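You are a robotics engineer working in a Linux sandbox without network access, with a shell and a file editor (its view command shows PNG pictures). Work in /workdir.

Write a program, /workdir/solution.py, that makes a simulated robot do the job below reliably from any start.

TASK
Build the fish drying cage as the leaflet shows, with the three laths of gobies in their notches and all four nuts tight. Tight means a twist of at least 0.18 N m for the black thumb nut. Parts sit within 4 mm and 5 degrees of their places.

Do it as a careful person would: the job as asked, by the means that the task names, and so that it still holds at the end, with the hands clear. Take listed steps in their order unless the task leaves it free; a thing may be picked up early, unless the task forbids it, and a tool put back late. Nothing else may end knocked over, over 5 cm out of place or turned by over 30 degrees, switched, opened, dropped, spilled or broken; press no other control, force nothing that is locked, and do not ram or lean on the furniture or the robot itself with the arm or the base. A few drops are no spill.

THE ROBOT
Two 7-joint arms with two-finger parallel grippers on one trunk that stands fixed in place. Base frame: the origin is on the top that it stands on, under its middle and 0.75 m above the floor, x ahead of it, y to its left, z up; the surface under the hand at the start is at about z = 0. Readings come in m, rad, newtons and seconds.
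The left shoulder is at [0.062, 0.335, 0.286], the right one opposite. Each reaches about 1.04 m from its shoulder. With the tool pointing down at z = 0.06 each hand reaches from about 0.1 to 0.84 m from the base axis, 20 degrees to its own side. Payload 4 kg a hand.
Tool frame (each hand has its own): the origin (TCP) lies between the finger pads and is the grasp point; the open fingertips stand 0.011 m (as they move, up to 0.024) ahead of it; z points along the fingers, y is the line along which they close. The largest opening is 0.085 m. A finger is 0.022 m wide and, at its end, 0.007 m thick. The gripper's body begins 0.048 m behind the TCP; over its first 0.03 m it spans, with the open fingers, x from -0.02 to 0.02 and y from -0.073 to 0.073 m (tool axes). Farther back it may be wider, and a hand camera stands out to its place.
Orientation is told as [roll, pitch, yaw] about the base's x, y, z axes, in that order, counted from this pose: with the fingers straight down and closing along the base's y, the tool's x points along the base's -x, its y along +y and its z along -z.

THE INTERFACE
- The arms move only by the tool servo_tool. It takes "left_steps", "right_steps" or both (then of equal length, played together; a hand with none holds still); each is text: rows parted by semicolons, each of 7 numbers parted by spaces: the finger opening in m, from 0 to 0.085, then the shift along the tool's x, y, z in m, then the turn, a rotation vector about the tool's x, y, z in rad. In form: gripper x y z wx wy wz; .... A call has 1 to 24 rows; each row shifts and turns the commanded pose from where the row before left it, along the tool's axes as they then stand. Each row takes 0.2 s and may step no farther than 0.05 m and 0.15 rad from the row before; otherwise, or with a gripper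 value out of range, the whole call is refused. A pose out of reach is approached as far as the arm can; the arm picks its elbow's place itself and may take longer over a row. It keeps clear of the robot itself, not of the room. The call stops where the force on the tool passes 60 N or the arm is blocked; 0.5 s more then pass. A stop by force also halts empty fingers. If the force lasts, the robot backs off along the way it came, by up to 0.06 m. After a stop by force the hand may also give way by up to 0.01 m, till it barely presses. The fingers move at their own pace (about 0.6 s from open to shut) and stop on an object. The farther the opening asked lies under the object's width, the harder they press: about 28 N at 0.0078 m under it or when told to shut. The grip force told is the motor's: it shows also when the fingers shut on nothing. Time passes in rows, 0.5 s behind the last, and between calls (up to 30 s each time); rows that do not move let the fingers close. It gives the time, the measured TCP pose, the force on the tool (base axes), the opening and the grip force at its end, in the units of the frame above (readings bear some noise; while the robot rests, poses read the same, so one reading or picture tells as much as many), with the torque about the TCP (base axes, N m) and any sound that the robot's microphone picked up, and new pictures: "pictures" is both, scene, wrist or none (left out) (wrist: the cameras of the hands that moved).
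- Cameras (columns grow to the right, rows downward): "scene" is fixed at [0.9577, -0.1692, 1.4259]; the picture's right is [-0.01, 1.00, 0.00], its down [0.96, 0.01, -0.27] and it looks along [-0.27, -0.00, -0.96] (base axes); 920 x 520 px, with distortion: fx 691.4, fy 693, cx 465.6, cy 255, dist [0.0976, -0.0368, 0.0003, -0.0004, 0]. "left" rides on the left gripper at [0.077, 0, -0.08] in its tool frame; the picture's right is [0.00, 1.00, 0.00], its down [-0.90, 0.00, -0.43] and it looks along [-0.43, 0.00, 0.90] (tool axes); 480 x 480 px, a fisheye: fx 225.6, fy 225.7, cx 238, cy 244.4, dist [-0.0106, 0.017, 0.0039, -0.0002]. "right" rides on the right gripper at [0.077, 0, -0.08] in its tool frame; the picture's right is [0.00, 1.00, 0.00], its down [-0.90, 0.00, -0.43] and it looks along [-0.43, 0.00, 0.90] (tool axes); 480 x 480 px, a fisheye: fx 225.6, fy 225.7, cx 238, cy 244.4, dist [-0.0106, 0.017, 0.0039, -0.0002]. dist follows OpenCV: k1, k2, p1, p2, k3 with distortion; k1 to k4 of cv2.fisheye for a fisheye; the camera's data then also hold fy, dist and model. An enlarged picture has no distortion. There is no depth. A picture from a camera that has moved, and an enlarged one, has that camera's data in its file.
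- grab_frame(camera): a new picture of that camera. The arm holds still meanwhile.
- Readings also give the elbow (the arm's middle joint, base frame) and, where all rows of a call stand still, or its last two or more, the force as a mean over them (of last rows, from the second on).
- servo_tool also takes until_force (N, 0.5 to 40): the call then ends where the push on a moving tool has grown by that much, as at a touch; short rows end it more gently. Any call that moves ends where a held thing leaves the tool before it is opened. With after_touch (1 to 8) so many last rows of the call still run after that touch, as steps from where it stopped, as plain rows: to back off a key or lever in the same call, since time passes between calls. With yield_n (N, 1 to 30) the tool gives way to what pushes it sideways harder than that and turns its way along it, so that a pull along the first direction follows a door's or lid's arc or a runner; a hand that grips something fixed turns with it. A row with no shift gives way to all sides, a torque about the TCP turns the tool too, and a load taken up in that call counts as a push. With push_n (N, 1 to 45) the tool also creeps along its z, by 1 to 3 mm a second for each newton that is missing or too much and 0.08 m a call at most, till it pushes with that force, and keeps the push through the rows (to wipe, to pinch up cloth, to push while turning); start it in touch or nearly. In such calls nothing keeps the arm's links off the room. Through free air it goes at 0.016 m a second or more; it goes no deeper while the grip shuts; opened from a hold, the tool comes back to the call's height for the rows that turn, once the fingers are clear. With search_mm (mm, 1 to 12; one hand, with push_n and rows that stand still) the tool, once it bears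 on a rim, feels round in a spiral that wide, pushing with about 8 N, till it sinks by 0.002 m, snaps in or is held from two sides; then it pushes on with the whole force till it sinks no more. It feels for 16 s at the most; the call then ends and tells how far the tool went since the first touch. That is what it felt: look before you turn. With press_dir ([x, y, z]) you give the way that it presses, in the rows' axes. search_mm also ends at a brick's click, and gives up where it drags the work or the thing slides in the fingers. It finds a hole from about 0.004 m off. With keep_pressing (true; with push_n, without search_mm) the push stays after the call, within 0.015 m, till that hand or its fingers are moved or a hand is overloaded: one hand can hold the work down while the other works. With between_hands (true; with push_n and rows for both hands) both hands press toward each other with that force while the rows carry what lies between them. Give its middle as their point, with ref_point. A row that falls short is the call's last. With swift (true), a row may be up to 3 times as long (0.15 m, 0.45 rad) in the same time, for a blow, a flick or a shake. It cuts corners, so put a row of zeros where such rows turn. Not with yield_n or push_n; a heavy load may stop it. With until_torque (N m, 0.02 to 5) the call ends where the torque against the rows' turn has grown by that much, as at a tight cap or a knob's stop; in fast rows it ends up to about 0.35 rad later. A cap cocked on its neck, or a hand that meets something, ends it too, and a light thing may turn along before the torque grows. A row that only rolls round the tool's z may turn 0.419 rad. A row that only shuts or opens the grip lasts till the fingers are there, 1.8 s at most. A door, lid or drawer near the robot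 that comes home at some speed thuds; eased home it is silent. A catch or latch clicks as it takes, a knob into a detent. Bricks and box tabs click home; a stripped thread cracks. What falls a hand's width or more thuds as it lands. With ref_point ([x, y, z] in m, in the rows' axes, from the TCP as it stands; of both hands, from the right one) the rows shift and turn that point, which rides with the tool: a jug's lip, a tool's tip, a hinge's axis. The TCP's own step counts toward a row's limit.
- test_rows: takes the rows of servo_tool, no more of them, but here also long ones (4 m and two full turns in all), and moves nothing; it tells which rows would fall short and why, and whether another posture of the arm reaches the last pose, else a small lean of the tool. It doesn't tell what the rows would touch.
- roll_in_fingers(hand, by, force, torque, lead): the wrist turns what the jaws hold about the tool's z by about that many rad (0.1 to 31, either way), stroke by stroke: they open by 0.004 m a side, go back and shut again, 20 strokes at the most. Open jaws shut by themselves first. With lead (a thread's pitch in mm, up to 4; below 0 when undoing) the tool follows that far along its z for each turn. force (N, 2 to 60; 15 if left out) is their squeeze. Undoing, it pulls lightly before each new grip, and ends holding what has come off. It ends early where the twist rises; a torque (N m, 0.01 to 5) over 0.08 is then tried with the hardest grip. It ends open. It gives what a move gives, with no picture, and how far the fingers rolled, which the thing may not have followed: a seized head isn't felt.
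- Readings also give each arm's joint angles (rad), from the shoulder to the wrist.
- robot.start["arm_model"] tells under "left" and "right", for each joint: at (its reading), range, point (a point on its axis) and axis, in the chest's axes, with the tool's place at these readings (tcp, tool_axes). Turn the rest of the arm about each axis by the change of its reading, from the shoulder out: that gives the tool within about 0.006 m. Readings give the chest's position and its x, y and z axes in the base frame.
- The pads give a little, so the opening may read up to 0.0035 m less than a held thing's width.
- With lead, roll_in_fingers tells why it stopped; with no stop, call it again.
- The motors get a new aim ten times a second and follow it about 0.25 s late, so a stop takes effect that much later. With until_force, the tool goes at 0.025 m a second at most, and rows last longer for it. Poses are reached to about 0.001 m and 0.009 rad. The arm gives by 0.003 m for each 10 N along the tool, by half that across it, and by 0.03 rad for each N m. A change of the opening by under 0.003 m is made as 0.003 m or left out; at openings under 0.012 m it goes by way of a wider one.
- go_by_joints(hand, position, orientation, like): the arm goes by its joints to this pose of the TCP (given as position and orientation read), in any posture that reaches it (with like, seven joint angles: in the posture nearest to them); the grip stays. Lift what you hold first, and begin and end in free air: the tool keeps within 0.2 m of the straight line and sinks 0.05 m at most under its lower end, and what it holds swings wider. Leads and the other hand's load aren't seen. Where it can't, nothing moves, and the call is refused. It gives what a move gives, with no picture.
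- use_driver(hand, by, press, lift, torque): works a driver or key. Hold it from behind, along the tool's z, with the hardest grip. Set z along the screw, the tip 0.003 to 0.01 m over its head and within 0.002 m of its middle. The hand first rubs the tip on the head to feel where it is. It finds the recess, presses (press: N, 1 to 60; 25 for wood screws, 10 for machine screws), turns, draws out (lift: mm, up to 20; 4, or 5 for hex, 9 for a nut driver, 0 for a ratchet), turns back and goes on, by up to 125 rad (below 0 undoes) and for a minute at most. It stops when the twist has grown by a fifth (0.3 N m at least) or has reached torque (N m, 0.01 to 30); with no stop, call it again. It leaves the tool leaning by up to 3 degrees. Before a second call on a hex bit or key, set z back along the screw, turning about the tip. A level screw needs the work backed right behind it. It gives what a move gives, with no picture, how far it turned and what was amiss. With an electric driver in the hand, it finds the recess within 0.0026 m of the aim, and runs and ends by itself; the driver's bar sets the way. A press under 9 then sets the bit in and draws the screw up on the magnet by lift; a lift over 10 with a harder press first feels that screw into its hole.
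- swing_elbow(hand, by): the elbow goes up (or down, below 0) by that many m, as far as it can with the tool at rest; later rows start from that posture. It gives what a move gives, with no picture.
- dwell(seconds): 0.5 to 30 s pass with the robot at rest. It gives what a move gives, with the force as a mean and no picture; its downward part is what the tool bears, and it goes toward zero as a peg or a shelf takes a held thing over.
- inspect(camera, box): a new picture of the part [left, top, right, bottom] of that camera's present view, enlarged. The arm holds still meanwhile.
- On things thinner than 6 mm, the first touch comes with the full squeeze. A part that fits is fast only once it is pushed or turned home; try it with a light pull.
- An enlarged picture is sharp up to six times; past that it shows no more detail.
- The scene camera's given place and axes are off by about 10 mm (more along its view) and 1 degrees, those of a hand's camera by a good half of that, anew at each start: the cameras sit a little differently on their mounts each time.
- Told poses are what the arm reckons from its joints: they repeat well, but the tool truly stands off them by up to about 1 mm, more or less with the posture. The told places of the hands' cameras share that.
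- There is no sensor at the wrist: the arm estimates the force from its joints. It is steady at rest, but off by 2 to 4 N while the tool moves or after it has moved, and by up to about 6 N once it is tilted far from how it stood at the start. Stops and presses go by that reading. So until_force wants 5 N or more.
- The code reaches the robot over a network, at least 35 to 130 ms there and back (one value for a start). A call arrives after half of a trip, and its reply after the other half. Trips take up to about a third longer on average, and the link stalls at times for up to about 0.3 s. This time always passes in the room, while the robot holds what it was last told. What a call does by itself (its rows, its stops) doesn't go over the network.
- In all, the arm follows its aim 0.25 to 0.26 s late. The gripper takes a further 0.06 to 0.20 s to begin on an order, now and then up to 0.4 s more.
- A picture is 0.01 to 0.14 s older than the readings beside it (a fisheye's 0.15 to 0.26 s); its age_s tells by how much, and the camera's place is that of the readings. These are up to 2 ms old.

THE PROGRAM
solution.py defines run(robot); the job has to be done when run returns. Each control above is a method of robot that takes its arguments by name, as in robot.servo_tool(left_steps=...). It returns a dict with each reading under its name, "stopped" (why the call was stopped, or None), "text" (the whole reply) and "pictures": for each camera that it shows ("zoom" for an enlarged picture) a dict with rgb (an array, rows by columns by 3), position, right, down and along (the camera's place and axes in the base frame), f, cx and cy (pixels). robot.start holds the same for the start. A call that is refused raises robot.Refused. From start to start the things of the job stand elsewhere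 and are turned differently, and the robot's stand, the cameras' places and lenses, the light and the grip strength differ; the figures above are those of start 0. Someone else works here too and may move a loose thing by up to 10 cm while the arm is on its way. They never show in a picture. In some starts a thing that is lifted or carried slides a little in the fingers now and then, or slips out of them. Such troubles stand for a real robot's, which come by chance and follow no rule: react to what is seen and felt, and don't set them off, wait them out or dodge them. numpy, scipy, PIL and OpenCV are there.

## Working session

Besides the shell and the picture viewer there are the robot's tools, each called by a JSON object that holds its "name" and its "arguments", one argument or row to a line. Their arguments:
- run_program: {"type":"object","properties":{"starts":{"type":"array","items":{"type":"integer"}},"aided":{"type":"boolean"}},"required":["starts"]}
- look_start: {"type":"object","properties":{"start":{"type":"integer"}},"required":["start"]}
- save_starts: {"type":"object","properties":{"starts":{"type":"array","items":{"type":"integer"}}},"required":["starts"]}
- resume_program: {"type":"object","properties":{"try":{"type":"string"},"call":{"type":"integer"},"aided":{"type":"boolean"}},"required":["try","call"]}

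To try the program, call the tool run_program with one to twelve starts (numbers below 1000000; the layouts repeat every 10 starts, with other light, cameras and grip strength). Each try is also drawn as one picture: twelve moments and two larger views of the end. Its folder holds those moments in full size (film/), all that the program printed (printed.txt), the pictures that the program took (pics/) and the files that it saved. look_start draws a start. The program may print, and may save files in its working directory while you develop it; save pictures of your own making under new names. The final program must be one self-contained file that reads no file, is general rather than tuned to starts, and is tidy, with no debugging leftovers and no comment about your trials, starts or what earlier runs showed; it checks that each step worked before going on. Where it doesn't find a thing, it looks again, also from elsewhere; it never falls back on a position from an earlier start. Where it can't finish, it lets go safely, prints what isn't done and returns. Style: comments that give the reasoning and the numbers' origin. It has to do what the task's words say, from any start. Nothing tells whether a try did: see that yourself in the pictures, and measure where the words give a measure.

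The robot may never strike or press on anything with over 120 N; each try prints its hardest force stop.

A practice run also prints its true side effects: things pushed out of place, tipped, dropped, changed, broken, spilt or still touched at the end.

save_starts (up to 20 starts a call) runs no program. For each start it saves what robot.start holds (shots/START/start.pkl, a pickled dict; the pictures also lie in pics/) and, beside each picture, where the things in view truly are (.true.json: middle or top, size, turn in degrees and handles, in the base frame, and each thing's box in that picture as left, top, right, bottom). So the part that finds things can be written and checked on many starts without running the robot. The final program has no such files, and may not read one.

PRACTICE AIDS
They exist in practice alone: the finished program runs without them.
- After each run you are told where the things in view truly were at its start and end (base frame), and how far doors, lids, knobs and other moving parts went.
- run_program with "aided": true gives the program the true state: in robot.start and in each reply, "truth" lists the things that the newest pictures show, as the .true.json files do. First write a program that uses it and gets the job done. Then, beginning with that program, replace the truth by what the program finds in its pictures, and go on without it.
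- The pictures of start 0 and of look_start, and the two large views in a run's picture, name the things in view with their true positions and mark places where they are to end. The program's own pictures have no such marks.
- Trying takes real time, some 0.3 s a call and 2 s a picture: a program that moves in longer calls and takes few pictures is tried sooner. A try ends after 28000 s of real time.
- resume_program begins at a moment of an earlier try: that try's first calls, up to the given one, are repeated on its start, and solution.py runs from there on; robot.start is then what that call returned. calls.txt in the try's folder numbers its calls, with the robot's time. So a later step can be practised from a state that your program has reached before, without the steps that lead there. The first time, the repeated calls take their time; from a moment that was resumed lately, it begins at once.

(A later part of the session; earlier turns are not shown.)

```bash
cd /workdir && cat src/60_bench.py src/75_hands.py
```

```text
# ---------------------------------------------------------------- what stands where

KIT = {"base": 1, "roof": 1, "long panel": 2, "lath": 3, "short panel": 2, "post": 4, "nut": 4}  # largest first
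WORK_AREA = ((0.25, -0.72), (0.82, 0.72))  # all that the two hands can reach with the fingers down
SAFE_AREA = ((0.34, -0.6), (0.67, 0.6))  # clear of the leaflet, and 50 mm from the table's far edge
MAT = 8 * MM  # the kit's mat above the table; the base's measured height corrects it
# Where a hand looks from (x, y to its own side, quarter turns). Turning the camera between pictures lets
# its tilt on the mount be told from the parts' places. The second round is for what the first one misses.
ROUNDS = (((0.56, 0.46, 0), (0.44, 0.40, 1), (0.47, 0.22, -1), (0.56, 0.13, 0)),
          ((0.62, 0.52, 1), (0.38, 0.55, 0), (0.60, 0.30, -1), (0.42, 0.13, 0)))


def within(area, point):
    return ((area[0] <= point[:2]) & (point[:2] <= area[1])).all()


class Bench:
    """The kit's parts as they were last seen."""

    def __init__(self, rig):
        self.rig, self.kit, self.holders, self.base, self.mat = rig, [], [], None, MAT

    @property
    def parts(self):
        return [part for part in self.kit if not part.lost]

    def bodies(self):
        return self.rig.hands + self.parts

    def of_kind(self, kind):
        return [part for part in self.parts if part.kind == kind]

    def resting(self, kind):
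        return shift(z=self.mat + {"base": BOARD, "lath": RACK_HEIGHT}.get(kind, 0) * MM)

    def clearance(self, part):
        """The height for an upright part's origin at which it passes over everything, the roof's handle included."""
        return self.base.pose[2, 3] + (ROD_TIP + 25) * MM - part.shape.corners[:, 2].min()

    def obstacles(self, part):
        """What a hand has to keep clear of when it takes a part: the other parts, their holders and the ground."""
        room = Shape()
        lowest = apply(part.place(), part.shape.boxes.reshape(-1, 3))[:, 2].min()
        room.box((-500, -1500, -100), (1500, 1500, np.clip(lowest, self.mat - MAT, self.mat) / MM))
        # The leaflet leans on its easel between the robot and the mat's left half, 260 mm high at the back.
        for front, height in ((220, 280), (320, 140)):
            room.box((-500, self.base.pose[1, 3] / MM - 20, 0), (front, 1500, height))
        return [Body("room", np.eye(4), shape=room.finish())] + [other for other in self.parts + self.holders if other is not part]

    def room(self, spot, part):
        """Roughly how far a spot on the table is from everything but this part."""
        others = [other for other in self.parts + self.holders if other is not part]
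        return min(np.linalg.norm(spot - other.place()[:2, 3]) - other.shape.reach for other in others)

    def free_spot(self, hand, part):
        """The tool's pose that stands the part in its hand on the emptiest spot nearby."""
        spots = np.array(list(itertools.product(np.arange(0.42, 0.63, 0.05), hand.side * np.arange(0, 0.51, 0.05))))
        here = apply(part.place(), part.shape.corners)
        return shift(*max(spots, key=lambda spot: self.room(spot, part)) - here[:, :2].mean(0), -here[:, 2].min()) @ hand.pose

    def survey(self):
        """Calibrates the hand cameras and finds the whole kit."""
        rig, views = self.rig, []
        rig.play({hand: hand.poses_along([raised(hand.aim, 0.36 - hand.aim[2, 3])], 0.045) for hand in rig.hands})
        for hand in rig.hands:
            rig.take_posture(hand, looking_down(0.52, hand.side * 0.33, 0.36, PI))
        for stations in ROUNDS:
            for pair in zip(stations, stations[::-1]):  # the hands go the same way, so they stay far apart
                poses = [looking_down(x, hand.side * y, LOOKOUT, PI + hand.side * k * PI / 2) for hand, (x, y, k) in zip(rig.hands, pair)]
                rig.play({hand: hand.poses_along([pose], 0.045) + [pose] * 2 for hand, pose in zip(rig.hands, poses)})
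                views += [rig.look(hand) for hand in rig.hands]
            if stations is ROUNDS[0]:
                views += [view for hand in rig.hands for view in self.see_fingers(hand, views)]
            whole = [view for view in views if view.fisheye is not None]
            for kind, count in KIT.items():
                missing = count - len(self.of_kind(kind))
                if missing:
                    self.kit += find(whole, kind, self.resting(kind), WORK_AREA, missing, self.bodies())
                if kind in ("roof", "nut"):  # after the two boards, and after all parts
                    self.calibrate(views)
            if len(self.kit) == sum(KIT.values()):
                break
        if not self.base:
            raise Trouble("the base is not to be seen")
        self.add_holders()
        for kind, count in KIT.items():
            for _ in range(count - len(self.of_kind(kind))):
                self.kit.append(Part(kind, self.base.pose))
                self.kit[-1].lose()

    def add_holders(self):
        """The pegs, stands and rack are where the parts first stood; the rack is under the middle lath."""
        laths = self.of_kind("lath")
        laths = sorted(laths, key=lambda lath: sum(np.linalg.norm(lath.pose[:3, 3] - other.pose[:3, 3]) for other in laths))
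        for part in laths[:1] + self.of_kind("post") + self.of_kind("short panel") + self.of_kind("long panel"):
            self.holders.append(Body("holder", shift(*part.pose[:3, 3]) @ turn(z=heading(part.pose)), shape=holder_shape(part.kind)))

    def see_fingers(self, hand, views):
        """Finds a camera's place on its hand from the open fingers; the task sheet gives it to about 6 mm."""
        own = [view for view in views if view.camera is hand.camera]
        sweep(own, [hand], hand.camera, (18, 18, 22, 0, 0, 0), [], step=1.3)
        fit(own, [hand], {hand.camera: (6, 6, 6, 12, 12, 12)}, [], (1.5, 1, 0.7, 0.5))
        pads = [[(x, way * (WIDE / 2 + 3 * MM), z) for x in (-0.011, 0.011) for z in (-0.026, 0.011)] for way in (1, -1)]
        close = [self.rig.zoom(hand, apply(hand.pose, pad)) for pad in pads]
        fit(own + close, [hand], {hand.camera: (6, 6, 6, 12, 12, 12)}, [], (0.7, 0.5, 0.3))
        return close

    def calibrate(self, views):
        """Fits the cameras' mounts and all parts together; the arms' own reckoning may be off a little, too."""
        freedom = {part: play_of(part, 3, 30, 3 if part.kind in ("base", "lath") else 1, 2) for part in self.parts}
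        freedom.update({hand.camera: (1, 1, 1, 10, 10, 10) for hand in self.rig.hands})
        freedom.update({view.stance: (0.3, 0.3, 0.3, 1, 1, 1) for view in views})
        fit(views, self.bodies(), freedom, self.bodies(), (1.5, 1, 0.7, 0.5, 0.3))
        for self.base in self.of_kind("base"):
            self.mat = self.base.pose[2, 3] - BOARD * MM

    def look_round(self, centre, margin):
        """Whole and enlarged pictures of a spot from five sides, taken by the nearer hand unless a load is in its view."""
        rig, views = self.rig, []
        hand = min(rig.hands, key=lambda hand: np.linalg.norm(centre[:2] - hand.shoulder[:2]) + 0.3 * bool(hand.load))
        rig.park(rig.other(hand))
        height = LOOKOUT + 0.07 if hand.load else EMPTY_CLEARANCE + 0.02
        hand.grip = hand.grip if hand.load else WIDE
        # The hand circles where the arm is neither folded nor stretched, with the camera on the outside.
        out = centre[:2] - hand.shoulder[:2]
        middle = hand.shoulder[:2] + unit(out) * np.clip(np.linalg.norm(out), 0.42, 0.58)
        # No two sides of a pentagon are parallel, so every line is seen with parallax by some pair.
        for yaw in hand.bearing(shift(*centre)) + PI + 2 * PI * np.arange(-2, 3) / 5:
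            rig.travel(hand, hand.within_reach(looking_down(*middle, height, yaw) @ shift(0.04)), height)
            views += [rig.look(hand), rig.zoom(hand, centre, margin)]
        return self.steadied([view for view in views if view])

    def steadied(self, views):
        """With the wrist wound far, the told pose is off by up to 1 mm and 7 mrad; the known parts correct that."""
        fit(views, self.parts, {view.stance: (1, 1, 1, 4, 4, 4) for view in views}, self.bodies(), (1.5, 1, 0.7, 0.5))
        return views

    def locate_cage(self, views, cage, slide, lift=0.0):
        """Fits the base with all that stands on it, known to within slide (mm); returns how well it then agrees."""
        sweep(views, cage, self.base, (slide, slide, 0, 0, 0, 5 * slide), self.bodies(), step=max(0.7, slide / 6))
        fit(views, cage, {self.base: (1, 1, lift, 0, 0, 3)}, self.bodies(), (0.7, 0.5, 0.3))
        shares, counts = np.array([agreement(views, body, self.bodies()) for body in cage]).T
        note("   base %.2f" % (shares @ counts / max(counts.sum(), 1)), self.base.pose[:3, 3] * 1e3, round(heading(self.base.pose) * 1e3))  # DEBUG
        return shares @ counts / max(counts.sum(), 1)

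    def find_cage(self, cage):
        """Looks round the cage, which may have been bumped or moved, and returns the pictures."""
        before = self.base.pose
        views = self.look_round(before[:3, 3], 0.16)
        if self.locate_cage(views, cage, 8) > 0.55:
            return views
        whole, area = [view for view in views if view.fisheye is not None], (before[:2, 3] - 0.15, before[:2, 3] + 0.15)
        for kind, height in (("base", 0), ("roof", POST_HEIGHT * MM)):
            for pose in proposals(whole, kind, shift(z=before[2, 3] + height), area, 3, self.rig.hands):
                # The board looks the same after half a turn; it will have been turned by less.
                spin = wrap(2 * (heading(pose) - heading(before))) / 2
                self.base.pose = shift(*pose[:2, 3], before[2, 3]) @ turn(z=heading(before) + spin)
                if self.locate_cage(views, cage, 8) > 0.55:
                    return views
        self.base.pose = before
        raise Trouble("the base is not to be seen")

    def review(self, views, centre):
        """What falls may push other loose parts aside or knock them over."""
        for part in self.parts:
            if part.parent is None and part is not self.base and np.linalg.norm(apply(part.pose, part.shape.middle) - centre) < 0.25:
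                share, count = agreement(views, part, self.bodies())
                if count > 60 and share < FOUND:
                    _, pose = best_fit(views, part.kind, [part.pose] + leanings(part), [body for body in self.bodies() if body is not part])
                    part.pose = part.pose if pose is None else pose
                    note("   review", part.kind, "%.2f -> %.2f" % (share, agreement(views, part, self.bodies())[0]))  # DEBUG
                    if agreement(views, part, self.bodies())[0] < 0.5:
                        part.lose()

    def settle(self, part):
        """Heights are seen to about 3 mm only; a part that comes so near the table, the mat or a board rests on it."""
        levels = self.mat + np.array([-MAT / MM, 0, ROOF_THICKNESS, BOARD, BOARD + POST_HEIGHT + ROOF_THICKNESS]) * MM
        gap = min(apply(part.pose, part.shape.points)[:, 2].min() - levels, key=abs)
        if abs(gap) < 3 * MM and part.kind != "lath":  # a lath rests on its fish
            part.pose = raised(part.pose, -gap)

    def identify(self, views, centre):
        """Takes a close look at what these pictures show of the lost parts; returns whether that found one."""
        lost = {part.kind: part for part in self.kit if part.lost}
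        guesses = [(*find_stray(views, centre, kind, self.bodies(), [part.pose]), part) for kind, part in lost.items()]
        for share, pose, part in sorted(guesses, key=lambda guess: -guess[0]):
            note(self.rig.count(), "guess", part.kind, "%.2f" % share, pose is not None and pose[:3, 3] * 1e3)  # DEBUG
            if share > SURE:
                middle = apply(pose, part.shape.middle)
                close = self.look_round(middle, part.shape.reach + 0.01)
                share, pose = find_stray(close, middle, part.kind, self.bodies(), [pose])
                note(self.rig.count(), "close", part.kind, "%.2f" % share, pose is not None and (apply(pose, part.shape.middle) * 1e3, round(np.degrees(np.arccos(np.clip(pose[2, 2], -1, 1))))))  # DEBUG
                if share > FOUND:
                    part.pose, part.lost = pose @ FLIPS[part.kind] if part.kind in FLIPS and pose[2, 2] < 0 else pose, False
                    self.settle(part)
                    SHOW(self, close[1::2], [part], "found")  # DEBUG
                    return True
        return False

    def search(self, everywhere):
        """Looks for the lost parts round the places where they were last, and then, if asked, all over the table."""
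        places = [apply(part.pose, part.shape.middle)[:2] for part in self.kit if part.lost]
        if places and everywhere:
            grid = np.array(list(itertools.product((0.42, 0.62), np.arange(-0.6, 0.61, 0.24))))
            places += list(grid[np.argsort(np.linalg.norm(grid - places[0], axis=1))])
        for place in places:
            if any(part.lost for part in self.kit):
                centre = np.r_[place, 0.04]
                views = self.look_round(centre, 0.18)
                self.review(views, centre)
                while self.identify(views, centre):
                    pass


# ---------------------------------------------------------------- taking parts, passing them on, letting go

# The spots of a part that are worth an enlarged picture (mm, in its own frame).
MARKS = {"post": [(0, 0, 0), (0, 0, POST_HEIGHT)], "nut": [(0, 0, NUT_HEIGHT)], "lath": [(64, 0, 8), (-64, 0, 8)],
         "short panel": [(x, 0, z) for x in (50, -50) for z in (0, PANEL_HEIGHT)],
         "long panel": [(x, 0, PANEL_HEIGHT) for x in (80, -80)], "roof": [(x, y, ROOF_THICKNESS) for x, y in CORNERS]}
TURN_STEP = np.radians(0.5)


class Handling:
    def __init__(self, robot):
        self.rig = Rig(robot)
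        self.bench = Bench(self.rig)
        self.planner = Planner(self.bench)

    def observe(self, hand, part):
        """The hand camera's picture, and enlargements of the part's marks on the camera's side."""
        views = [self.rig.look(hand)]
        for mark in apply(part.place(), np.array(MARKS[part.kind]) * MM):
            if apply(inverse(hand.pose), mark)[0] > -0.03:
                views.append(self.rig.zoom(hand, mark, 24 * MM))
        return [view for view in views if view]

    def observe_twice(self, hand, part, station, height=EMPTY_CLEARANCE):
        """A thin part shows little from straight above; so the camera first looks past one of its faces."""
        aside = min((shift(*station[:2, :2] @ (-0.08, y), max(height - station[2, 3], 0)) @ station for y in (0.06, -0.06)),
                    key=lambda pose: np.linalg.norm(pose[:2, 3] - hand.shoulder[:2]))
        views = []
        for pose in (hand.within_reach(aside), station):
            self.rig.travel(hand, pose, height)
            views += self.observe(hand, part)
        return views

    def measure_hold(self, hand, views):
        """A part can slide along the pads, and pivot between them; a thin or a short one shows only its depth."""
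        hold = hand.load
        spans = (2, 0, 10, 0, 80, 0) if hold.part.kind in ("post", "roof") else (0, 0, 10, 0, 0, 0)
        for _ in range(2):  # a slide may be longer than one sweep reaches
            share = refit(views, hold.part, hold, spans, (0.3, 0.2, 1, 3, 2, 2), self.bench.bodies(), 0.02)
        return share

    def align(self, hand, body, goal, within=0.58):
        """Nudges the hand till a body that rides on it is at the goal, to within so many of the arm's steps."""
        for nudge in range(4):
            view = self.rig.look(hand)
            T = body.place()
            # The arm takes up poses in steps of 1 mm and half a degree, so only whole steps are asked for.
            spin = untwist(goal @ inverse(T))[3:] / TURN_STEP
            spin = TURN_STEP * np.round(spin) * (np.abs(spin) > within)
            way = (goal[:3, 3] - T[:3, 3] - np.cross(spin, T[:3, 3] - hand.pose[:3, 3])) / MM
            way = MM * np.round(way) * (np.abs(way) > (within, within, 1.2))
            note("   miss", untwist(inverse(goal) @ T) * 1e3)  # DEBUG
            if np.linalg.norm(way) > 0.02:
                raise Trouble(f"the {hand.name} hand does not get where it is sent")
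            if nudge == 3 or not (spin.any() or way.any()):
                return view
            self.rig.move(hand, frame(hand.aim[:3, 3] + way, turn(*spin)[:3, :3] @ hand.aim[:3, :3]), rest=2)

    def close_on(self, hand, part, grasp, goal):
        """Brings the open fingers round a part, along their own length, and shuts them. Returns what went wrong."""
        rig, opening, before = self.rig, hand.grip, goal @ shift(z=-0.035)
        goal = goal @ shift(z=-4 * MM * grasp.shallow)
        rig.move(hand, before)
        if rig.move(hand, goal, stride=0.006, rest=2, until_force=10):
            problem = f"the fingers met something on the way to the {part.kind}"
        elif not still_there([self.align(hand, hand, goal, within=0.7 if grasp.shallow else 1.3)], part, self.bench.bodies()):
            problem = f"the {part.kind} has been moved"
        else:
            if grasp.shallow:  # 4 mm too far, which the arm's give turns into a push of about 7 N
                rig.move(hand, hand.aim @ shift(z=8 * MM), stride=0.002, rest=2)
                note("   felt", untwist(inverse(goal) @ hand.pose) * 1e3, hand.force)  # DEBUG
            rig.set_grip(hand, grasp.shut)
            note("   opening", round(hand.opening * 1e3, 1), hand.squeeze, hand.force)  # DEBUG
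            if grasp.holds(hand):
                return None
            problem = f"the fingers did not close on the {part.kind}"
            rig.set_grip(hand, opening)
        rig.move(hand, before, stride=0.02)
        return problem

    def take(self, hand, part, grasp, doubt=4):
        """Books a part to the hand that has closed on it, and measures its place along the pads, known to doubt (mm)."""
        hand.load = Hold(hand, part, grasp)
        views = self.observe(hand, part)
        before = hand.load.pose  # DEBUG
        refit(views, part, hand.load, (doubt, 0, 0, 0, 0, 0), (1, 0.4, 0.1, 3, 1, 4), self.bench.bodies(), 0.03)
        note(self.rig.count(), "   held share %.2f" % agreement(views, part, self.bench.bodies())[0], untwist(before) * 1e3, "->", untwist(hand.load.pose) * 1e3)  # DEBUG
        SHOW(self, views, [part], "held")  # DEBUG

    def pick(self, hand, part, grasp):
        rig, bench = self.rig, self.bench
        rig.park(rig.other(hand))
        goal = part.pose @ grasp.pose
        hand.grip = grasp.opening if clear(grasp.opening, approach(goal), bench.obstacles(part)) else grasp.snug
        # With the fingers leaning far, the camera hangs lower than they do.
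        views = self.observe_twice(hand, part, goal @ shift(z=-0.05), EMPTY_CLEARANCE + 0.1 * (1 + goal[2, 2]))
        before = part.pose  # DEBUG
        seen = any(lay_on(views, part, bench.bodies(), slide) > SURE - 0.1 * part.strayed for slide in (2.5, 5))
        note(rig.count(), "pick", part.kind, hand.name, "share %.2f" % agreement(views, part, bench.bodies())[0], "moved", untwist(inverse(before) @ part.pose) * 1e3, part.pose[:3, 3] * 1e3)  # DEBUG
        SHOW(self, views, [part], "pick")  # DEBUG
        # A leaning panel is taken half upright, which leaves it free on both sides in its stand.
        tilt = untwist(turn(z=-heading(part.pose)) @ part.pose)[3] if "panel" in part.kind and standing(part) else 0
        goal = part.pose @ turn(x=-tilt / 2) @ grasp.pose
        hand.grip = min(WIDE, hand.grip + 2 * abs(apply(inverse(goal), (part.pose @ grasp.pose)[:3, 3])[1]))
        problem = self.close_on(hand, part, grasp, goal) if seen else f"the {part.kind} is not where it was"
        if problem:
            self.planner.failed.append(goal)
            part.lose()
            raise Trouble(problem)
        self.take(hand, part, grasp)
        hand.load.home = hand.aim
        # No part weighs over 4 N; a harder pull means that it is caught on something.
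        up = part.place()[:3, 2] if standing(part) else np.array([0, 0, 1])
        if rig.move(hand, shift(*0.035 * up) @ hand.aim, stride=0.005, until_force=15):
            self.planner.failed.append(goal)
            self.set_down(hand)
            raise Trouble(f"the {part.kind} is caught on something")

    def drag(self, part):
        """Draws a part that no hand can get round out into the open, with the fingertips on top of it."""
        rig, way = self.rig, self.planner.way_out(part)
        note(rig.count(), "drag", way and (way[0].name, way[1][:3, 3] * 1e3, way[1][:3, 2], way[2][:3, 3] * 1e3))  # DEBUG
        if way:
            hand, start, end = way
            rig.park(rig.other(hand))
            hand.grip = 0
            rig.travel(hand, start @ shift(z=-0.05), EMPTY_CLEARANCE + 0.1 * (1 + start[2, 2]))
            if rig.move(hand, start @ shift(z=-0.01), raised(start, -8 * MM), stride=0.003, until_force=6):
                note("   felt", untwist(inverse(start) @ hand.pose) * 1e3, hand.force)  # DEBUG
                rig.move(hand, shift(*(end - start)[:3, 3]) @ hand.aim, stride=0.004, push_n=6, press_dir=(-start[2, :3]).tolist(), until_force=20)
                note("   dragged", untwist(inverse(end) @ hand.pose) * 1e3, hand.force)  # DEBUG
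                part.pose, hand.aim = shift(*(hand.pose - start)[:2, 3]) @ part.pose, hand.pose
            rig.move(hand, hand.aim @ shift(z=-0.04), stride=0.02)

    def let_go(self, hand):
        hold, hand.load = hand.load, None
        hold.part.attach(None)
        self.rig.set_grip(hand, hold.grasp.opening)

    def set_down(self, hand):
        """Puts a part back where the hand took it, or else on a free spot; a post is unlikely to meet its peg again."""
        rig, part, target = self.rig, hand.load.part, hand.load.home
        if target is None or np.linalg.norm(hand.aim[:3, 3] - target[:3, 3]) > 0.04:
            target = self.bench.free_spot(hand, part) if target is None or part.kind == "post" else target
            rig.travel(hand, hand.within_reach(raised(target, LOOKOUT + 0.03 - target[2, 3])), LOOKOUT + 0.03)
        rig.move(hand, raised(target, -3 * MM), stride=0.005, until_force=8)
        self.let_go(hand)
        part.lose()
        rig.move(hand, hand.aim @ shift(z=-0.04), stride=0.02)

    def hand_over(self, giver, taker, grasp):
        """Passes a part to the other hand in mid-air, which is how a fallen part is turned upright."""
        rig, hold, part = self.rig, giver.load, giver.load.part
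        pose = meeting(giver, hold.grasp, taker, grasp)
        goal, taker.grip = pose @ grasp.pose, grasp.opening
        rig.park(taker)
        rig.travel(giver, self.waiting(giver, giver.aim), MEETING[2] - 0.05, rest=0)
        try:
            rig.take_posture(giver, shift(y=giver.side * APART) @ pose @ hold.grasp.pose)
            rig.take_posture(taker, shift(y=taker.side * APART) @ goal)
            rig.move(taker, goal @ shift(z=-0.1), rest=2)
            rig.move(giver, pose @ hold.grasp.pose, stride=0.03, rest=2)
            views = self.observe(taker, part)
            share = refit(views + self.observe(giver, part), part, hold, (6, 0, 10, 0, 200, 0), (1, 0.5, 1, 10, 20, 10), self.bench.bodies(), 0.03)
            note(rig.count(), "meeting share %.2f" % share, untwist(hold.pose) * 1e3)  # DEBUG
            SHOW(self, views, [part], "meet")  # DEBUG
            # The two arms reckon a little differently, so the last word is the taker's.
            rig.move(taker, part.place() @ grasp.pose @ shift(z=-0.045), rest=2)
            views += self.observe(taker, part)
            share = refit(views, part, hold, (3, 3, 3, 0, 0, 0), (2, 2, 2, 15, 15, 15), self.bench.bodies(), 0.03)
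            note(rig.count(), "   taker share %.2f" % share, untwist(hold.pose) * 1e3)  # DEBUG
            SHOW(self, views[::-1], [part], "take")  # DEBUG
            problem = self.close_on(taker, part, grasp, part.place() @ grasp.pose) if share > 0.45 else f"the {part.kind} has turned in the fingers"
            if problem:
                raise Trouble(problem)
            giver.load = None
            self.take(taker, part, grasp)
            rig.set_grip(giver, hold.grasp.opening)
        finally:
            self.separate()

    def waiting(self, hand, tool):
        """A pose high up on the hand's own side, with the tool turned as given; a part needs room to swing."""
        return hand.within_reach(frame(MEETING + (0, hand.side * (0.28 if hand.load else 0.5), 0), tool[:3, :3]))

    def separate(self):
        """The empty hand draws back first; then both go to their own sides and turn their fingers down."""
        hands = sorted(self.rig.hands, key=lambda hand: bool(hand.load))
        for hand in hands:
            back = hand.aim @ shift(z=0 if hand.load else -0.06)
            self.rig.move(hand, back, frame((back[0, 3], hand.side * max(hand.side * back[1, 3], APART), back[2, 3]), back[:3, :3]), stride=0.03)
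        for hand in hands:
            self.rig.take_posture(hand, self.waiting(hand, looking_down(0, 0, 0, PI)))
```

```bash
cd /workdir && cat src/70_plan.py
```

```text
# ---------------------------------------------------------------- where parts go, and how they are held

# Where a part is tried, in turn, if it does not go in (mm). The fits catch from about 1 mm off, so the
# aim is tried twice and then on two rings round it.
SEARCH = [(0, 0)] * 2 + [(r * np.cos(a), r * np.sin(a)) for r, count in ((1.2, 5), (2.3, 9))
                         for a in 4 * PI * np.arange(count) / count]


class Seat:
    """A part's place in the cage, in the base's frame. entry is how far above it the fit begins (m)."""

    def __init__(self, kind, x, y, z, yaw, entry):
        self.kind, self.entry = kind, entry * MM
        self.nominal = shift(x * MM, y * MM, z * MM) @ turn(z=yaw)
        self.plan, self.offsets = None, itertools.cycle(SEARCH)  # how it was filled, and where it is tried next

    def variants(self):
        """The turns that look the same once the part is in."""
        count = {"post": 1, "nut": 8}.get(self.kind, 2)
        return [turn(z=2 * PI * k / count) for k in range(count)]


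def leaflet():
    """The leaflet's steps 2 to 7 (step 1 is the base itself), each with its seats."""
    (a, b), top = CORNERS[0], POST_HEIGHT + ROOF_THICKNESS
    # A post's grooves face its two neighbours; a lath's lower bar meets the panels first.
    return [[Seat("post", x, y, 0, PI + k * PI / 2, ROD_TIP) for k, (x, y) in enumerate(CORNERS)],
            [Seat("short panel", x, 0, 0, PI / 2, POST_HEIGHT) for x in (a, -a)],
            [Seat("long panel", 0, y, 0, 0, POST_HEIGHT) for y in (b, -b)],
            [Seat("lath", x, 0, PANEL_HEIGHT - NOTCH_DEPTH, PI / 2, NOTCH_DEPTH + 7) for x in NOTCHES],
            [Seat("roof", 0, 0, POST_HEIGHT, 0, ROD_TIP - POST_HEIGHT)],
            [Seat("nut", x, y, top, 0, ROD_TIP - top) for x, y in CORNERS]]


SNUG = 7  # the fingers' slack in a tight spot (mm): they and the part are each placed to about 1.5 mm


class Grasp:
    """A tool pose in a part's frame, from the fingertips' pose and the width between them (mm).

    The fingers open wider than that by slack, and are then asked to go to shut. A shallow grasp has them
    stand on what lies under them.
    """

    def __init__(self, tips, width, cost=0.0, slack=18, shut=0, shallow=False):
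        self.pose, self.cost, self.shallow = tips @ shift(z=-fingertip(width * MM)), cost, shallow
        self.width, self.shut = width * MM, shut * MM
        self.opening, self.snug = (width + slack) * MM, (width + min(slack, SNUG)) * MM

    def holds(self, hand):
        """The pads give by up to 3.5 mm (task sheet); idle fingers read up to 2 N."""
        return self.width - 4 * MM < hand.opening < self.width + 1.5 * MM and hand.squeeze > 3.5


def clear(opening, tools, obstacles, margin=1 * MM):
    """Whether the gripper keeps clear of the obstacles in all of these poses."""
    bulk = gripper_shape(opening, with_camera=True)
    return not any(overlap(Body("hand", tool, shape=bulk), other, margin) for tool in tools for other in obstacles)


# How wide each part is in the fingers and at what height of it the fingertips end (mm). The grip is as deep as
# the 37 mm pads and the part allow: between the heads of a lath's middle fish, just clear of the roof's board.
TOP_HOLDS = {"post": (24, POST_HEIGHT - 32), "short panel": (6, PANEL_HEIGHT - 32), "long panel": (6, PANEL_HEIGHT - 34),
             "lath": (8, -15), "roof": (15.6, ROOF_THICKNESS + 3), "nut": (28, 3.5)}


@functools.cache
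def top_grasps(kind):
    """The grasps from above with which a part can be put in. Leaning about the closing axis adds reach."""
    width, height = TOP_HOLDS[kind]
    count = {"post": 4, "nut": 8}.get(kind, 2)
    # A leaning pad's lower corner dips by half its width times the lean.
    return [Grasp(shift(z=(height + 11 * abs(lean)) * MM) @ turn(z=2 * PI * k / count) @ DOWN @ turn(y=lean), width, 10 * abs(lean))
            for lean in ((0,) if kind in ("nut", "post") else (0, 0.2, -0.2, 0.35, -0.35)) for k in range(count)]


def pinches(kind):
    """Where else a part can be held: a spot, the way the fingers close, its width, and how far the tips pass it (mm)."""
    x, y, z = np.eye(3)
    if kind == "post":
        return [((0, 0, h), axis, 24, past) for h in (20, 45, 67, 90, 115) for axis in (x, y) for past in (9, 3)]
    if kind == "nut":
        rims = itertools.product(PI * np.arange(4) / 4, ((10, 5), (10, 2), (7, 2)))
        return [((0, 0, h), (np.cos(a), np.sin(a), 0), 28, past) for a, (h, past) in rims] + [((0, 0, 8), z, 16, 7)]
    if kind == "roof":
        return [((0, 0, 21), y, 15.6, 9)] + [((a, b, 4), z, 8, 14) for a, b in ((108, 0), (-108, 0), (0, 73), (0, -73))]
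    if kind == "lath":
        return ([((a, 0, 1), y, 8, 6) for a in (-55, -28, 0, 28, 55)] + [((a, 0, 0.5), z, 15, past) for a in (-62, 62) for past in (7, 3)]
                + [((a, 0, 4), z, 8, 3) for a in (-72, 72)] + [((a, 0, -27), x, 12, 4) for a in FISH])
    a, top = SHAPES[kind].corners[:, 0].max() / MM - 8, PANEL_HEIGHT - 8
    spots = [*itertools.product((a, -a), (8, 40, 66, 93, top)), *itertools.product((-28, 28), (8, top)), (0, 8)]
    return [((b, 0, h), y, 6, 11) for b, h in spots + [(0, top)] * (kind == "short panel")]


def flat_grasps(kind):
    """A panel that lies flat offers nothing but edges to the fingertips."""
    a, x, grasps = SHAPES[kind].corners[:, 0].max() / MM, np.eye(3)[0], []
    bars = [((way * (a - 8), 0, h), way * x) for way in (1, -1) for h in (40, 66, 93)] + [((b, 0, 8), (0, 0, -1)) for b in (-28, 28)]
    bars += [((b, 0, PANEL_HEIGHT - 8), (0, 0, 1)) for b in (-28, 28) if kind == "short panel"]
    walls = [a] + [notch + way * NOTCH_WIDTH / 2 for notch in NOTCHES for way in (1, -1)] + [-a]
    for z, side in itertools.product((np.array([0, 1, 0]), np.array([0, -1, 0])), (1, -1)):
        def tips(spot, y):
            return frame(np.array(spot) * MM, np.c_[np.cross(y, z), y, z])

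        # The pads' corners fit into the notches, and take the tooth between two of them 4 mm deep.
        for right, left in zip(walls[::2], walls[1::2]) if kind == "long panel" else ():
            spot = ((right + left) / 2, 0, PANEL_HEIGHT - NOTCH_DEPTH + 12.5)
            grasps.append(Grasp(tips(spot + 1.2 * z, side * x), right - left, 1 + 0.01 * abs(spot[0]), slack=2.6, shallow=True))
        # Across a bar, the gauze leaves the inner fingertip a bite of 1.2 mm only. So the outer one goes lower, and
        # the fingers stop 0.7 mm under the bar's width, at about 7 N: a harder squeeze would pop it out.
        for spot, outward in bars:
            tilt = shift(y=-side * 8 * MM) @ turn(x=side * 0.1) @ shift(y=side * 8 * MM)
            grasps.append(Grasp(tips(spot - 1.8 * z, side * np.array(outward)) @ tilt, 16, 6, slack=8, shut=15.3, shallow=True))
    return grasps


@functools.cache
def all_grasps(kind):
    """The grasps from above, and those from all sides in which the gripper's body stays clear of the part."""
    part, grasps = Body(kind, np.eye(4)), top_grasps(kind) + (flat_grasps(kind) if "panel" in kind else [])
    for spot, closing, width, past in pinches(kind):
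        lever = np.linalg.norm(np.array(spot) * MM - part.shape.middle)
        for y in (np.array(closing, float), -np.array(closing, float)):
            first = np.array([0, 0, 1.0]) if abs(y[2]) < 0.5 else np.array([1.0, 0, 0])
            for angle in PI * np.arange(16) / 8:
                z = turn(*(angle * y))[:3, :3] @ first
                # A long lever, a shallow bite and a pad that stands on its corner all make for a weaker hold.
                cost = 0.3 + 8 * lever + 0.5 * (past < 5) + 0.3 * abs(np.sin(2 * angle))
                tips = frame((spot + past * z) * MM, np.c_[np.cross(y, z), y, z])
                # The fingers open less, and then need better aim, only where they would meet the part itself.
                for grasp in (Grasp(tips, width, cost), Grasp(tips, width, cost + 1, slack=SNUG)):
                    if all(clear(opening, [grasp.pose], [part], -0.4 * MM) for opening in ((width + 1) * MM, grasp.opening)):
                        grasps.append(grasp)
                        break
    return grasps


class Plan:
    """Which hand puts which part into which seat, and how."""

    def __init__(self, hand, part, grasp, seat, variant):
        self.hand, self.part, self.grasp, self.seat, self.variant = hand, part, grasp, seat, variant
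        # Once it is in: whether it was seen to sit, is tight (a nut), and has passed its last check, after how many tries.
        self.seen, self.tight, self.final, self.tries = False, False, False, 0


class Hold(Body):
    """A part in a hand. Its own pose is how far the part lies off the grasp that was meant."""

    def __init__(self, hand, part, grasp):
        # The pads centre and square the part; along them it stays as it stood.
        x, _, z, _, pivot, _ = untwist(inverse(hand.pose) @ part.place() @ grasp.pose)
        super().__init__("hold", shift(x, 0, z) @ turn(y=pivot), hand)
        self.part, self.grasp, self.home = part, grasp, None  # home: the tool's pose when it was picked up
        part.parent, part.pose = self, inverse(grasp.pose)

    def tool_for(self, pose):
        """The tool's pose that puts the part at a pose."""
        return pose @ inverse(self.pose @ self.part.pose)


def strain(hand, tool):
    """A cost for long reach, for a wound-up wrist and for leaning far."""
    reach = np.linalg.norm(tool[:2, 3] - hand.shoulder[:2])
    return 20 * max(reach - 0.55, 0) + 0.2 * wrap(heading(tool) - hand.bearing(tool)) ** 2 + 4 * max(0.9 + tool[2, 2], 0)


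def approach(tool):
    """Poses on the way to a grasp: straight down, and the last 50 mm along the fingers."""
    return [tool, tool @ shift(z=-0.025)] + [raised(tool @ shift(z=-0.05), h) for h in (0, 0.04, 0.08, 0.12)]


MEETING = np.array([0.5, 0, 0.45])  # where the hands pass a part on: midway between them, over all else
APART = 0.14  # how far to its own side each hand waits before and after
HAND_OVER = 3  # its cost: it is a risk of its own, as large as that of a very long reach


def meeting(giver, held, taker, wanted):
    """A pose of the part in mid-air at which two hands can hold it with these grasps, or None."""
    left, right = (held.pose, wanted.pose)[::giver.side]
    if wanted.shallow or left[:3, 2] @ right[:3, 2] > 0.4:  # the forearms have to lie well apart
        return None
    for first, second in ((held, wanted), (wanted, held)):
        closed = Body("hand", second.pose, shape=gripper_shape(second.width, with_camera=True))
        if not clear(first.opening, [first.pose, first.pose @ shift(z=-0.03)], [closed]):
            return None
    # The hands mirror each other, pointing as far down as their grasps allow, or else more forward.
    across, together = unit(right[:3, 2] - left[:3, 2]), left[:3, 2] + right[:3, 2]
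    opposed = np.linalg.norm(together) < 0.1
    up = -unit(np.cross(across, np.cross(left[:3, 0] if opposed else together, across)))
    for pitch in PI * np.arange(8) / 4 if opposed else (0, 0.5, 1.0):
        axes = turn(y=-pitch)[:3, :3] @ np.array([np.cross(across, up), across, up])
        pose = frame(MEETING - axes @ (left[:3, 3] + right[:3, 3]) / 2, axes)
        if all(hand.posture_for(shift(y=hand.side * aside) @ pose @ grasp.pose) is not None
               for aside in (0, APART) for hand, grasp in ((giver, held), (taker, wanted))):
            return pose
    return None


class Planner:
    """Chooses hands and grasps. A leg is a hand with its grasp; a part may need several legs to its seat."""

    def __init__(self, bench):
        self.bench, self.hands = bench, bench.rig.hands
        self.failed = []  # tool poses at which taking a part went wrong

    def failures(self, tool):
        return sum(np.abs(tool - other).max() < 0.1 and np.linalg.norm((tool - other)[:3, 3]) < 0.01 for other in self.failed)

    def pick_cost(self, hand, part, grasp):
        tool = part.place() @ grasp.pose
        return grasp.cost + strain(hand, tool) + 0.2 * np.linalg.norm(hand.aim[:2, 3] - tool[:2, 3]) + 2 * self.failures(tool)

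    def can_pick(self, hand, part, grasp, margin=1 * MM):
        """With a margin below 0 the hand may brush other things, but not again where that went wrong."""
        tool, (ground, *things) = part.place() @ grasp.pose, self.bench.obstacles(part)
        return (tool[2, 2] < -0.45 and not (margin < 0 and self.failures(tool)) and clear(grasp.snug, approach(tool), [ground])
                and clear(grasp.snug, approach(tool), things, margin) and clear(grasp.width, [tool], things, margin)
                and all(hand.posture_for(T) is not None for T in (tool, raised(tool, 0.04))))

    def way_out(self, part):
        """A hand, and the poses between which its shut fingertips can drag a part into the open; or None."""
        points, obstacles = apply(part.place(), part.shape.points), self.bench.obstacles(part)
        top, tools = points[points[:, 2] > points[:, 2].max() - 2 * MM].mean(0), []
        rose = [np.array([np.cos(a), np.sin(a), 0]) for a in PI * np.arange(16) / 8]
        for lean, yaw in itertools.product([0 * top] + [size * way for size in (0.35, 0.7) for way in rose[::2]], PI * np.arange(8) / 4):
            axes = turn(*lean) @ turn(z=yaw) @ DOWN
            # It is the lowest corner of the tips that comes down on the part.
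            tools.append(shift(*top) @ axes @ shift(*np.sign(axes[2, :2].round(3)) * (8 * MM, 5 * MM), -fingertip(0)))
        starts = sorted(((hand, tool) for tool in tools if clear(0, approach(tool), obstacles) for hand in self.hands),
                        key=lambda start: strain(*start))
        moves = [length * way for length in (0.04, 0.08) for way in rose if within(SAFE_AREA, top + length * way)]
        for move in sorted(moves, key=lambda move: -self.bench.room((top + move)[:2], part)):
            steps = [shift(*share * move) for share in np.linspace(0.2, 1, 5)]
            if not any(overlap(Body(part.kind, T @ part.place()), other, -2 * MM) for T in steps for other in obstacles):
                for hand, tool in starts:
                    end = steps[-1] @ tool
                    if clear(0, [T @ tool for T in steps], obstacles) and all(hand.posture_for(T) is not None for T in (tool, end)):
                        return hand, tool, end
        return None

    def seated(self, plan):
        return self.bench.base.pose @ plan.seat.nominal @ plan.variant

    def put_cost(self, plan):
        return strain(plan.hand, self.seated(plan) @ plan.grasp.pose)

    def can_put(self, plan):
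        tool = self.seated(plan) @ plan.grasp.pose
        high = raised(tool, self.bench.clearance(plan.part) - self.seated(plan)[2, 3])
        others = [other for other in self.bench.parts if other is not plan.part]
        return clear(plan.grasp.opening, [tool], others) and all(plan.hand.posture_for(T) is not None for T in (high, tool))

    def endings(self, part, seats):
        return [Plan(hand, part, grasp, seat, variant) for hand in self.hands for grasp in top_grasps(part.kind)
                for seat in seats for variant in seat.variants()]

    def direct(self, parts, seats):
        """The most comfortable way to bring one of the parts straight to one of the seats, or None."""
        options, least = [], np.full((len(parts), len(seats)), np.inf)
        for i, part in enumerate(parts):
            for plan in self.endings(part, seats):
                pair, cost = (i, seats.index(plan.seat)), self.pick_cost(plan.hand, part, plan.grasp) + self.put_cost(plan)
                options.append((pair, cost, plan))
                least[pair] = min(least[pair], cost)
        # Parts and seats are paired as a whole, lest the last part be left with a seat that no hand can bring it to.
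        pairs = set(zip(*linear_sum_assignment(least)))
        can_pick = functools.cache(self.can_pick)
        for _, _, plan in sorted(options, key=lambda option: (option[0] not in pairs, option[1])):
            if can_pick(plan.hand, plan.part, plan.grasp) and self.can_put(plan):
                return plan
        return None

    def route(self, part, seats, first_legs, margin=1 * MM):
        """The cheapest chain of hand-overs from one of the first legs (cost, hand, grasp): its cost, legs and plan."""
        tops, endings, queue, done, order = top_grasps(part.kind), {}, [], set(), itertools.count()
        for plan in sorted(self.endings(part, seats), key=self.put_cost):
            endings.setdefault((plan.hand, plan.grasp), []).append(plan)

        def offer(cost, legs, plan=None):
            """A leg without a grasp from above needs at least one more hand-over."""
            heapq.heappush(queue, (cost + HAND_OVER * (legs[-1][1] not in tops), next(order), cost, legs, plan))

        for cost, hand, grasp in first_legs:
            offer(cost, [(hand, grasp)])
        # A best-first search; reach and clearance take time, so they are tested only when a leg's turn comes.
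        while queue:
            _, _, cost, legs, plan = heapq.heappop(queue)
            if plan:
                return cost, legs, plan
            leg = hand, grasp = legs[-1]
            if leg in done or legs[1:] and meeting(*legs[-2], *leg) is None:
                continue
            if not (legs[1:] or hand.load or self.can_pick(hand, part, grasp, margin)):
                continue
            done.add(leg)
            for plan in itertools.islice(filter(self.can_put, endings.get(leg, [])[:8]), 1):
                offer(cost + self.put_cost(plan), legs, plan)
            if len(legs) < 4:
                for wanted in all_grasps(part.kind) if len(done) < 100 else tops:
                    offer(cost + HAND_OVER + wanted.cost, legs + [(self.bench.rig.other(hand), wanted)])
        return np.inf, [], None

    def route_from_rest(self, part, seats):
        """The best legs and plan for a part that lies anyhow. One whose two ends are alike may go in either way up."""
        poses = [part.pose] + ([part.pose @ FLIPS[part.kind]] if part.kind in FLIPS and not standing(part) else [])
        # The hand's boxes stand up to 5 mm proud of its links, and it stops at a touch; so if need be, it tries a tight spot.
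        for margin in np.array([1, -2, -5]) * MM:
            routes = []
            for part.pose in poses:
                first_legs = [(self.pick_cost(hand, part, grasp), hand, grasp) for hand in self.hands for grasp in all_grasps(part.kind)]
                routes.append((*self.route(part, seats, first_legs, margin), part.pose))
            _, legs, plan, part.pose = min(routes, key=lambda route: route[0])
            if plan:
                break
        return legs, plan

    def choose(self, parts, seats):
        """The legs and the plan for the next part: one in a hand first, then a stray one, which may lie in the way."""
        for hand in self.hands:
            if hand.load:
                return self.route(hand.load.part, seats, [(0, hand, hand.load.grasp)])[1:]
        for part in sorted(parts, key=lambda part: not part.strayed):
            plan = None if part.strayed else self.direct(parts, seats)
            legs, plan = ([(plan.hand, plan.grasp)], plan) if plan else self.route_from_rest(part, seats)
            if plan:
                return legs, plan
        return [], None
```

```bash
cd /workdir && cat dev/t22.py; echo ------; cat dev/hook.py; echo ------; cat dev/exp_res.py; echo -----; cat dev/exp_job.py; echo ----; cat dev/exp_slip.py; echo ----; cat dev/lab.py; cat dev/ed.py; ls runs | tail -30
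```

```text
from lab import *
S=module("/workdir/dev/sol.py"); np.set_printoptions(precision=1,suppress=True,linewidth=200)
for a in sys.argv[1].split(','):
    run,n,f,l=a.split(':'); run=run if '_' in run else '023_start'+run
    job,V=job_at(S,run,int(n),int(f),int(l)); b=job.bench; views=list(V.values()); cage=job.cage()
    T=[r for _,_,r in load_log(run)[:int(l)] if r.get('truth')][-1]['truth']
    print(a,len(views),'truth posts',[((np.array(x['centre'][:2])*1e3).round(0).tolist(),x['yaw']) for x in T if 'post' in x['name']])
    def shares(): return np.array([S.agreement(views,p,b.bodies())[0]*100 for p in cage]).round()
    views=b.steadied(views)
    print('  locate %.2f'%b.locate_cage(views,cage,8),shares(),b.base.pose[:3,3]*1e3)
    for k in range(2):
        for p in cage[1:]:
            if p.kind=='post': S.refit(views,p,p,(0,0,0,0,0,200),(0.5,0.5,0,2,2,50),b.bodies(),0.02)
        freedom={p:{'post':(0.5,0.5,0,2,2,30),'base':(1,1,0,0,0,3)}.get(p.kind,(1,1,0,5,2,8)) for p in cage}
        S.fit(views,cage,freedom,b.bodies(),(1.0,0.7,0.5,0.3))
        print('  refit',shares(),b.base.pose[:3,3]*1e3,[((p.place()[:2,3]*1e3).round(0).tolist(),round(np.degrees(S.heading(p.place())),1)) for p in cage if p.kind=='post'])
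------


# ======================= development hook (not part of the final program)
import pickle as _pickle, time as _time, traceback as _tb
class _Logged:
    def __init__(s, robot):
        s._r = robot; s.start = robot.start; s.Refused = robot.Refused; s.log = [("start", {}, s._strip(robot.start))]; s.t0=_time.time(); s.spent={}; s.first=s.log[0][2]; s.offset=0; s.t=0
    def _strip(s, r):
        r = dict(r)
        if r.get("pictures"):
            r["pictures"] = {c: dict(p, rgb=cv2.imencode(".png", np.asarray(p["rgb"]))[1]) for c, p in r["pictures"].items()}
        return r
    def __getattr__(s, name):
        f = getattr(s._r, name)
        def g(**k):
            t=_time.time()
            try: r = f(**k)
            except s.Refused as e:
                s.log.append((name, k, {"refused": str(e)})); print("REFUSED", name, e); raise
            s.spent[name]=s.spent.get(name,0)+_time.time()-t
            s.log.append((name, k, s._strip(r))); s.t=r.get('t',s.t)
            if r.get("stopped") or name in ("roll_in_fingers",) or "search_mm" in k or "sound" in r["text"].lower():
                note("   call", len(s.log)-1, name, "STOP", str(r.get("stopped")).replace("the force on the tool changed by as much as was asked; the commanded pose now lies on the row's line, as far along as the tool got","touch"), "|", " / ".join(l for l in r["text"].split("\n") if not l.startswith(("left_","right_","chest","left joints","right joints","stopped in")))[:400])
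            return r
        return g
def _wrap(fn):
    def run(robot):
        L = _Logged(robot)
        try: fn(L)
        except Exception: note(_tb.format_exc()); print(_tb.format_exc().strip().split('\n')[-1][:200])
        finally:
            import os; note("cwd", os.getcwd())
            _pickle.dump(L.log, open("log.pkl", "wb")); open("notes.txt", "w").write("\n".join(NOTES)+"\n")
            print("real s", round(_time.time()-L.t0), "cpu", round(_time.process_time()), {k:round(v) for k,v in L.spent.items()}, "calls", len(L.log))
    return run
def _draw(view, bodies, blockers, up=1.25):
    im = cv2.resize(view.rgb.astype(np.uint8), None, fx=up, fy=up, interpolation=cv2.INTER_CUBIC)
    for c in contours([view], bodies, blockers):
        off, st = c.nearest_edges(0.3e-3); ok = (np.abs(off) < np.maximum(1, 0.5e-3 * c.scale)) & (st > FAINT)
        for u, cr, o in zip(c.pixels, c.crease, ok):
            cv2.circle(im, tuple(int(a) for a in np.round(((u + .5) * up - .5) * 16)), 13, ((0, 255, 0) if not cr else (0, 200, 255)) if o else (255, 0, 0), -1, cv2.LINE_AA, 4)
    return im
def SHOW(job, views, bodies, label):
    im = np.hstack([_draw(v, bodies, getattr(job, "bench", job).bodies()) for v in views[:6]])
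    cv2.imwrite("v%04d_%s.jpg" % (int(job.rig.count()[1:]), label), im[..., ::-1], [cv2.IMWRITE_JPEG_QUALITY, 88])
def SNAP(job, task=None):
    if not job.bench.base: return
    parts = job.bench.kit; L = job.rig.robot; H = job.rig.hands
    def pl(p): return (H.index(p.hand), parts.index(p.part), top_grasps(p.part.kind).index(p.grasp), p.variant, (p.seen, p.tight, p.final, p.tries))
    st = dict(start=L.first, bench={k: v for k, v in job.bench.__dict__.items() if isinstance(v, (float, np.ndarray))}, hands=[(h.camera.pose, h.aim, h.grip) for h in H],
              parts=[(p.kind, p.place(), p.lost, p.strayed) for p in parts], holders=[(h.pose, h.shape.boxes) for h in job.bench.holders],
              loads=[h.load and (parts.index(h.load.part), all_grasps(h.load.part.kind).index(h.load.grasp), h.load.pose, h.load.home) for h in H],
              seats=[[pl(s.plan) if s.plan else None for s in step] for step in job.steps])
    n = len(L.log) - 1 + L.offset
    _pickle.dump(st, open("state%04d.pkl" % n, "wb")); note("== state", n, "t", job.rig.robot.t, task[0].__name__ if task else "")
def _load(job, st):
    H = job.rig.hands
    for h, (c, a, g) in zip(H, st["hands"]): h.camera.pose, h.aim, h.grip = c, a, g
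    b = job.bench; b.__dict__.update(st["bench"]); b.kit = [Part(v[0], v[1]) for v in st["parts"]]; b.holders = []
    for p, v in zip(b.kit, st["parts"]):
        if v[2:]: p.lost, p.strayed = v[2:]
    b.base = b.of_kind("base")[0]
    for T, boxes in st["holders"]:
        sh = Shape(); sh.boxes = list(boxes / MM); b.holders.append(Body("holder", T, shape=sh.finish()))
    for h, v in zip(H, st.get("loads", ())):
        if v:
            p = b.kit[v[0]]; h.load = Hold(h, p, all_grasps(p.kind)[v[1]]); h.load.pose, h.load.home = v[2:]
    for step, S in zip(job.steps, st["seats"]):
        for s, v in zip(step, S):
            if v:
                p = b.kit[v[1]]
                if isinstance(v[2], dict): g = min(top_grasps(p.kind), key=lambda g: np.abs(g.pose - v[2]["pose"]).sum()); flags = (True, False, False, 0)
                else: g, flags = top_grasps(p.kind)[v[2]], v[4]
                s.plan = q = Plan(H[v[0]], p, g, s, v[3]); p.attach(b.base); q.seen, q.tight, q.final, q.tries = flags
def _start():
    import os, re
    return int(re.search(r"start(\d+)", os.getcwd()).group(1))
def _drop(job, hand, poses, row):
    """Follows the poses and lets go in mid-move at the given row, as a slip would."""
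    rig, hold = job.rig, hand.load
    row = min(row, len(poses) - 1); poses = (poses + poses[-1:] * 2)[:row + 2]
    text = hand.steps(poses[:row]); hand.grip = hold.grasp.opening + 0.01; text += "; " + hand.steps(poses[row:])
    r = rig.call("servo_tool", **{hand.name + "_steps": text})
    if r["stopped"]: hand.aim = hand.pose
    hand.load = None; hold.part.lose(); rig.call("dwell", seconds=1.5)
    note("DROP", rig.count(), hold.part.kind, "row", row, "at", hold.part.pose[:3, 3] * 1e3)
def _resume(robot, run, n):
    st = _pickle.load(open("/workdir/runs/%s/state%04d.pkl" % (run, n), "rb"))
    robot.first = st["start"]; robot.offset = n
    robot.start = dict(st["start"], pictures={c: dict(p, rgb=cv2.imdecode(p["rgb"], 1)) for c, p in st["start"]["pictures"].items()})
    job = Job(robot); job.rig.call("dwell", seconds=0.5); _load(job, st)
    return job
------
def _exp(robot):
    job = _resume(robot, RUN, CALL)
    job.build(); job.finish()
run = _wrap(_exp)
-----
run=_wrap(run)
----
def _exp(robot):
    n = _start(); rng = np.random.default_rng(n)
    job = Job(robot); rig, bench = job.rig, job.bench
    todo = {str(k): int(rng.integers(KIT[str(k)] if k != "nut" else 2)) for k in KINDS(n, rng)}; note("TODO", todo); seen = {}
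    carry, insert = job.carry_over, job.insert
    def carry_over(hand, pose, height):
        part = hand.load.part
        order = seen.setdefault(part.kind, [])
        if part not in order: order.append(part)
        if todo.get(part.kind) == order.index(part):
            del todo[part.kind]
            target, safe = hand.load.tool_for(pose), bench.clearance(part) - pose[2, 3]
            end = hand.within_reach(raised(target, max(height, safe)))
            poses = hand.poses_along([hand.within_reach(raised(T, max(target[2, 3] + safe - T[2, 3], 0))) for T in (hand.aim, end)] + [end], 0.045)[:22]
            _drop(job, hand, poses, int(rng.integers(1, len(poses))))
            raise Trouble(f"forced drop of the {part.kind}")
        carry(hand, pose, height)
    job.carry_over = carry_over
    afresh = {"short panel", "long panel"} if AFRESH else set()
    def insert2(plan):
        if plan.part.kind in afresh:
            afresh.remove(plan.part.kind); note("FORCED MISS"); return False
        return insert(plan)
    job.insert = insert2
    def screw(plan): plan.tight = True
    job.screw = screw
    nxt = job.next_task
    def next_task():
        t = nxt()
        if t and (t[0] == job.tighten or t[0] == job.fill and t[1][0].kind == "nut" and ("nut" not in todo and not any(p.strayed for p in bench.kit if p.kind == "nut" and p not in job.cage()))): return None
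        return t
    job.next_task = next_task
    job.build(); SNAP(job); job.finish()
AFRESH = False
def KINDS(n, rng): return [["short panel", "lath", "nut"], ["post", "long panel", "nut"], ["long panel", "lath", "roof"], ["post", "short panel", "lath"]][n % 4]
run = _wrap(_exp)
----
"""dev: load the current sources, a state and the views of a run"""
import sys; sys.path.insert(0,'/workdir/dev')
from replay import *
import importlib.util, os
def module(path="/workdir/solution.py"):
    spec=importlib.util.spec_from_file_location("S",path); S=importlib.util.module_from_spec(spec); spec.loader.exec_module(S)
    S.SHOW=lambda *a:None; S.SNAP=lambda *a:None
    return S
def job_at(S,run,n,first=None,last=None):
    """the job as of state n, and the views of calls first..last"""
    rp=Replay(run); job=S.Job(rp); S._load(job,pickle.load(open(f'/workdir/runs/{run}/state{n:04d}.pkl','rb')))
    V={}; rig=job.rig
    if first:
        rp.i=first-3
        for name,k,r in rp.log[first-2:last+1]:
            if "refused" in r: rp.i+=1; continue
            r=rig.call(name,**k)
            if name in("grab_frame","inspect") and k["camera"]!="scene" and rp.i>=first:
                V[rp.i]=rig.view(rig.hands[k["camera"]=="right"],list(r["pictures"].values())[0])
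    return job,V
def sub(path,a,b,n=1):
    path='/workdir/src/'+path if '/' not in path else path
    s=open(path).read(); assert s.count(a)>=1,(path,a); open(path,'w').write(s.replace(a,b) if n==0 else s.replace(a,b,n))
020_start31
020_start32
020_start40
020_start49
020_start52
020_start63
020_start64
020_start81
020_start90
020_start99
021_start49
022_start99
023_start100
023_start101
023_start102
023_start103
023_start104
023_start105
023_start106
023_start108
023_start109
023_start110
023_start111
023_start115
024_start104
025_start104
026_start104
027_start104
028_start104
029_start104
```

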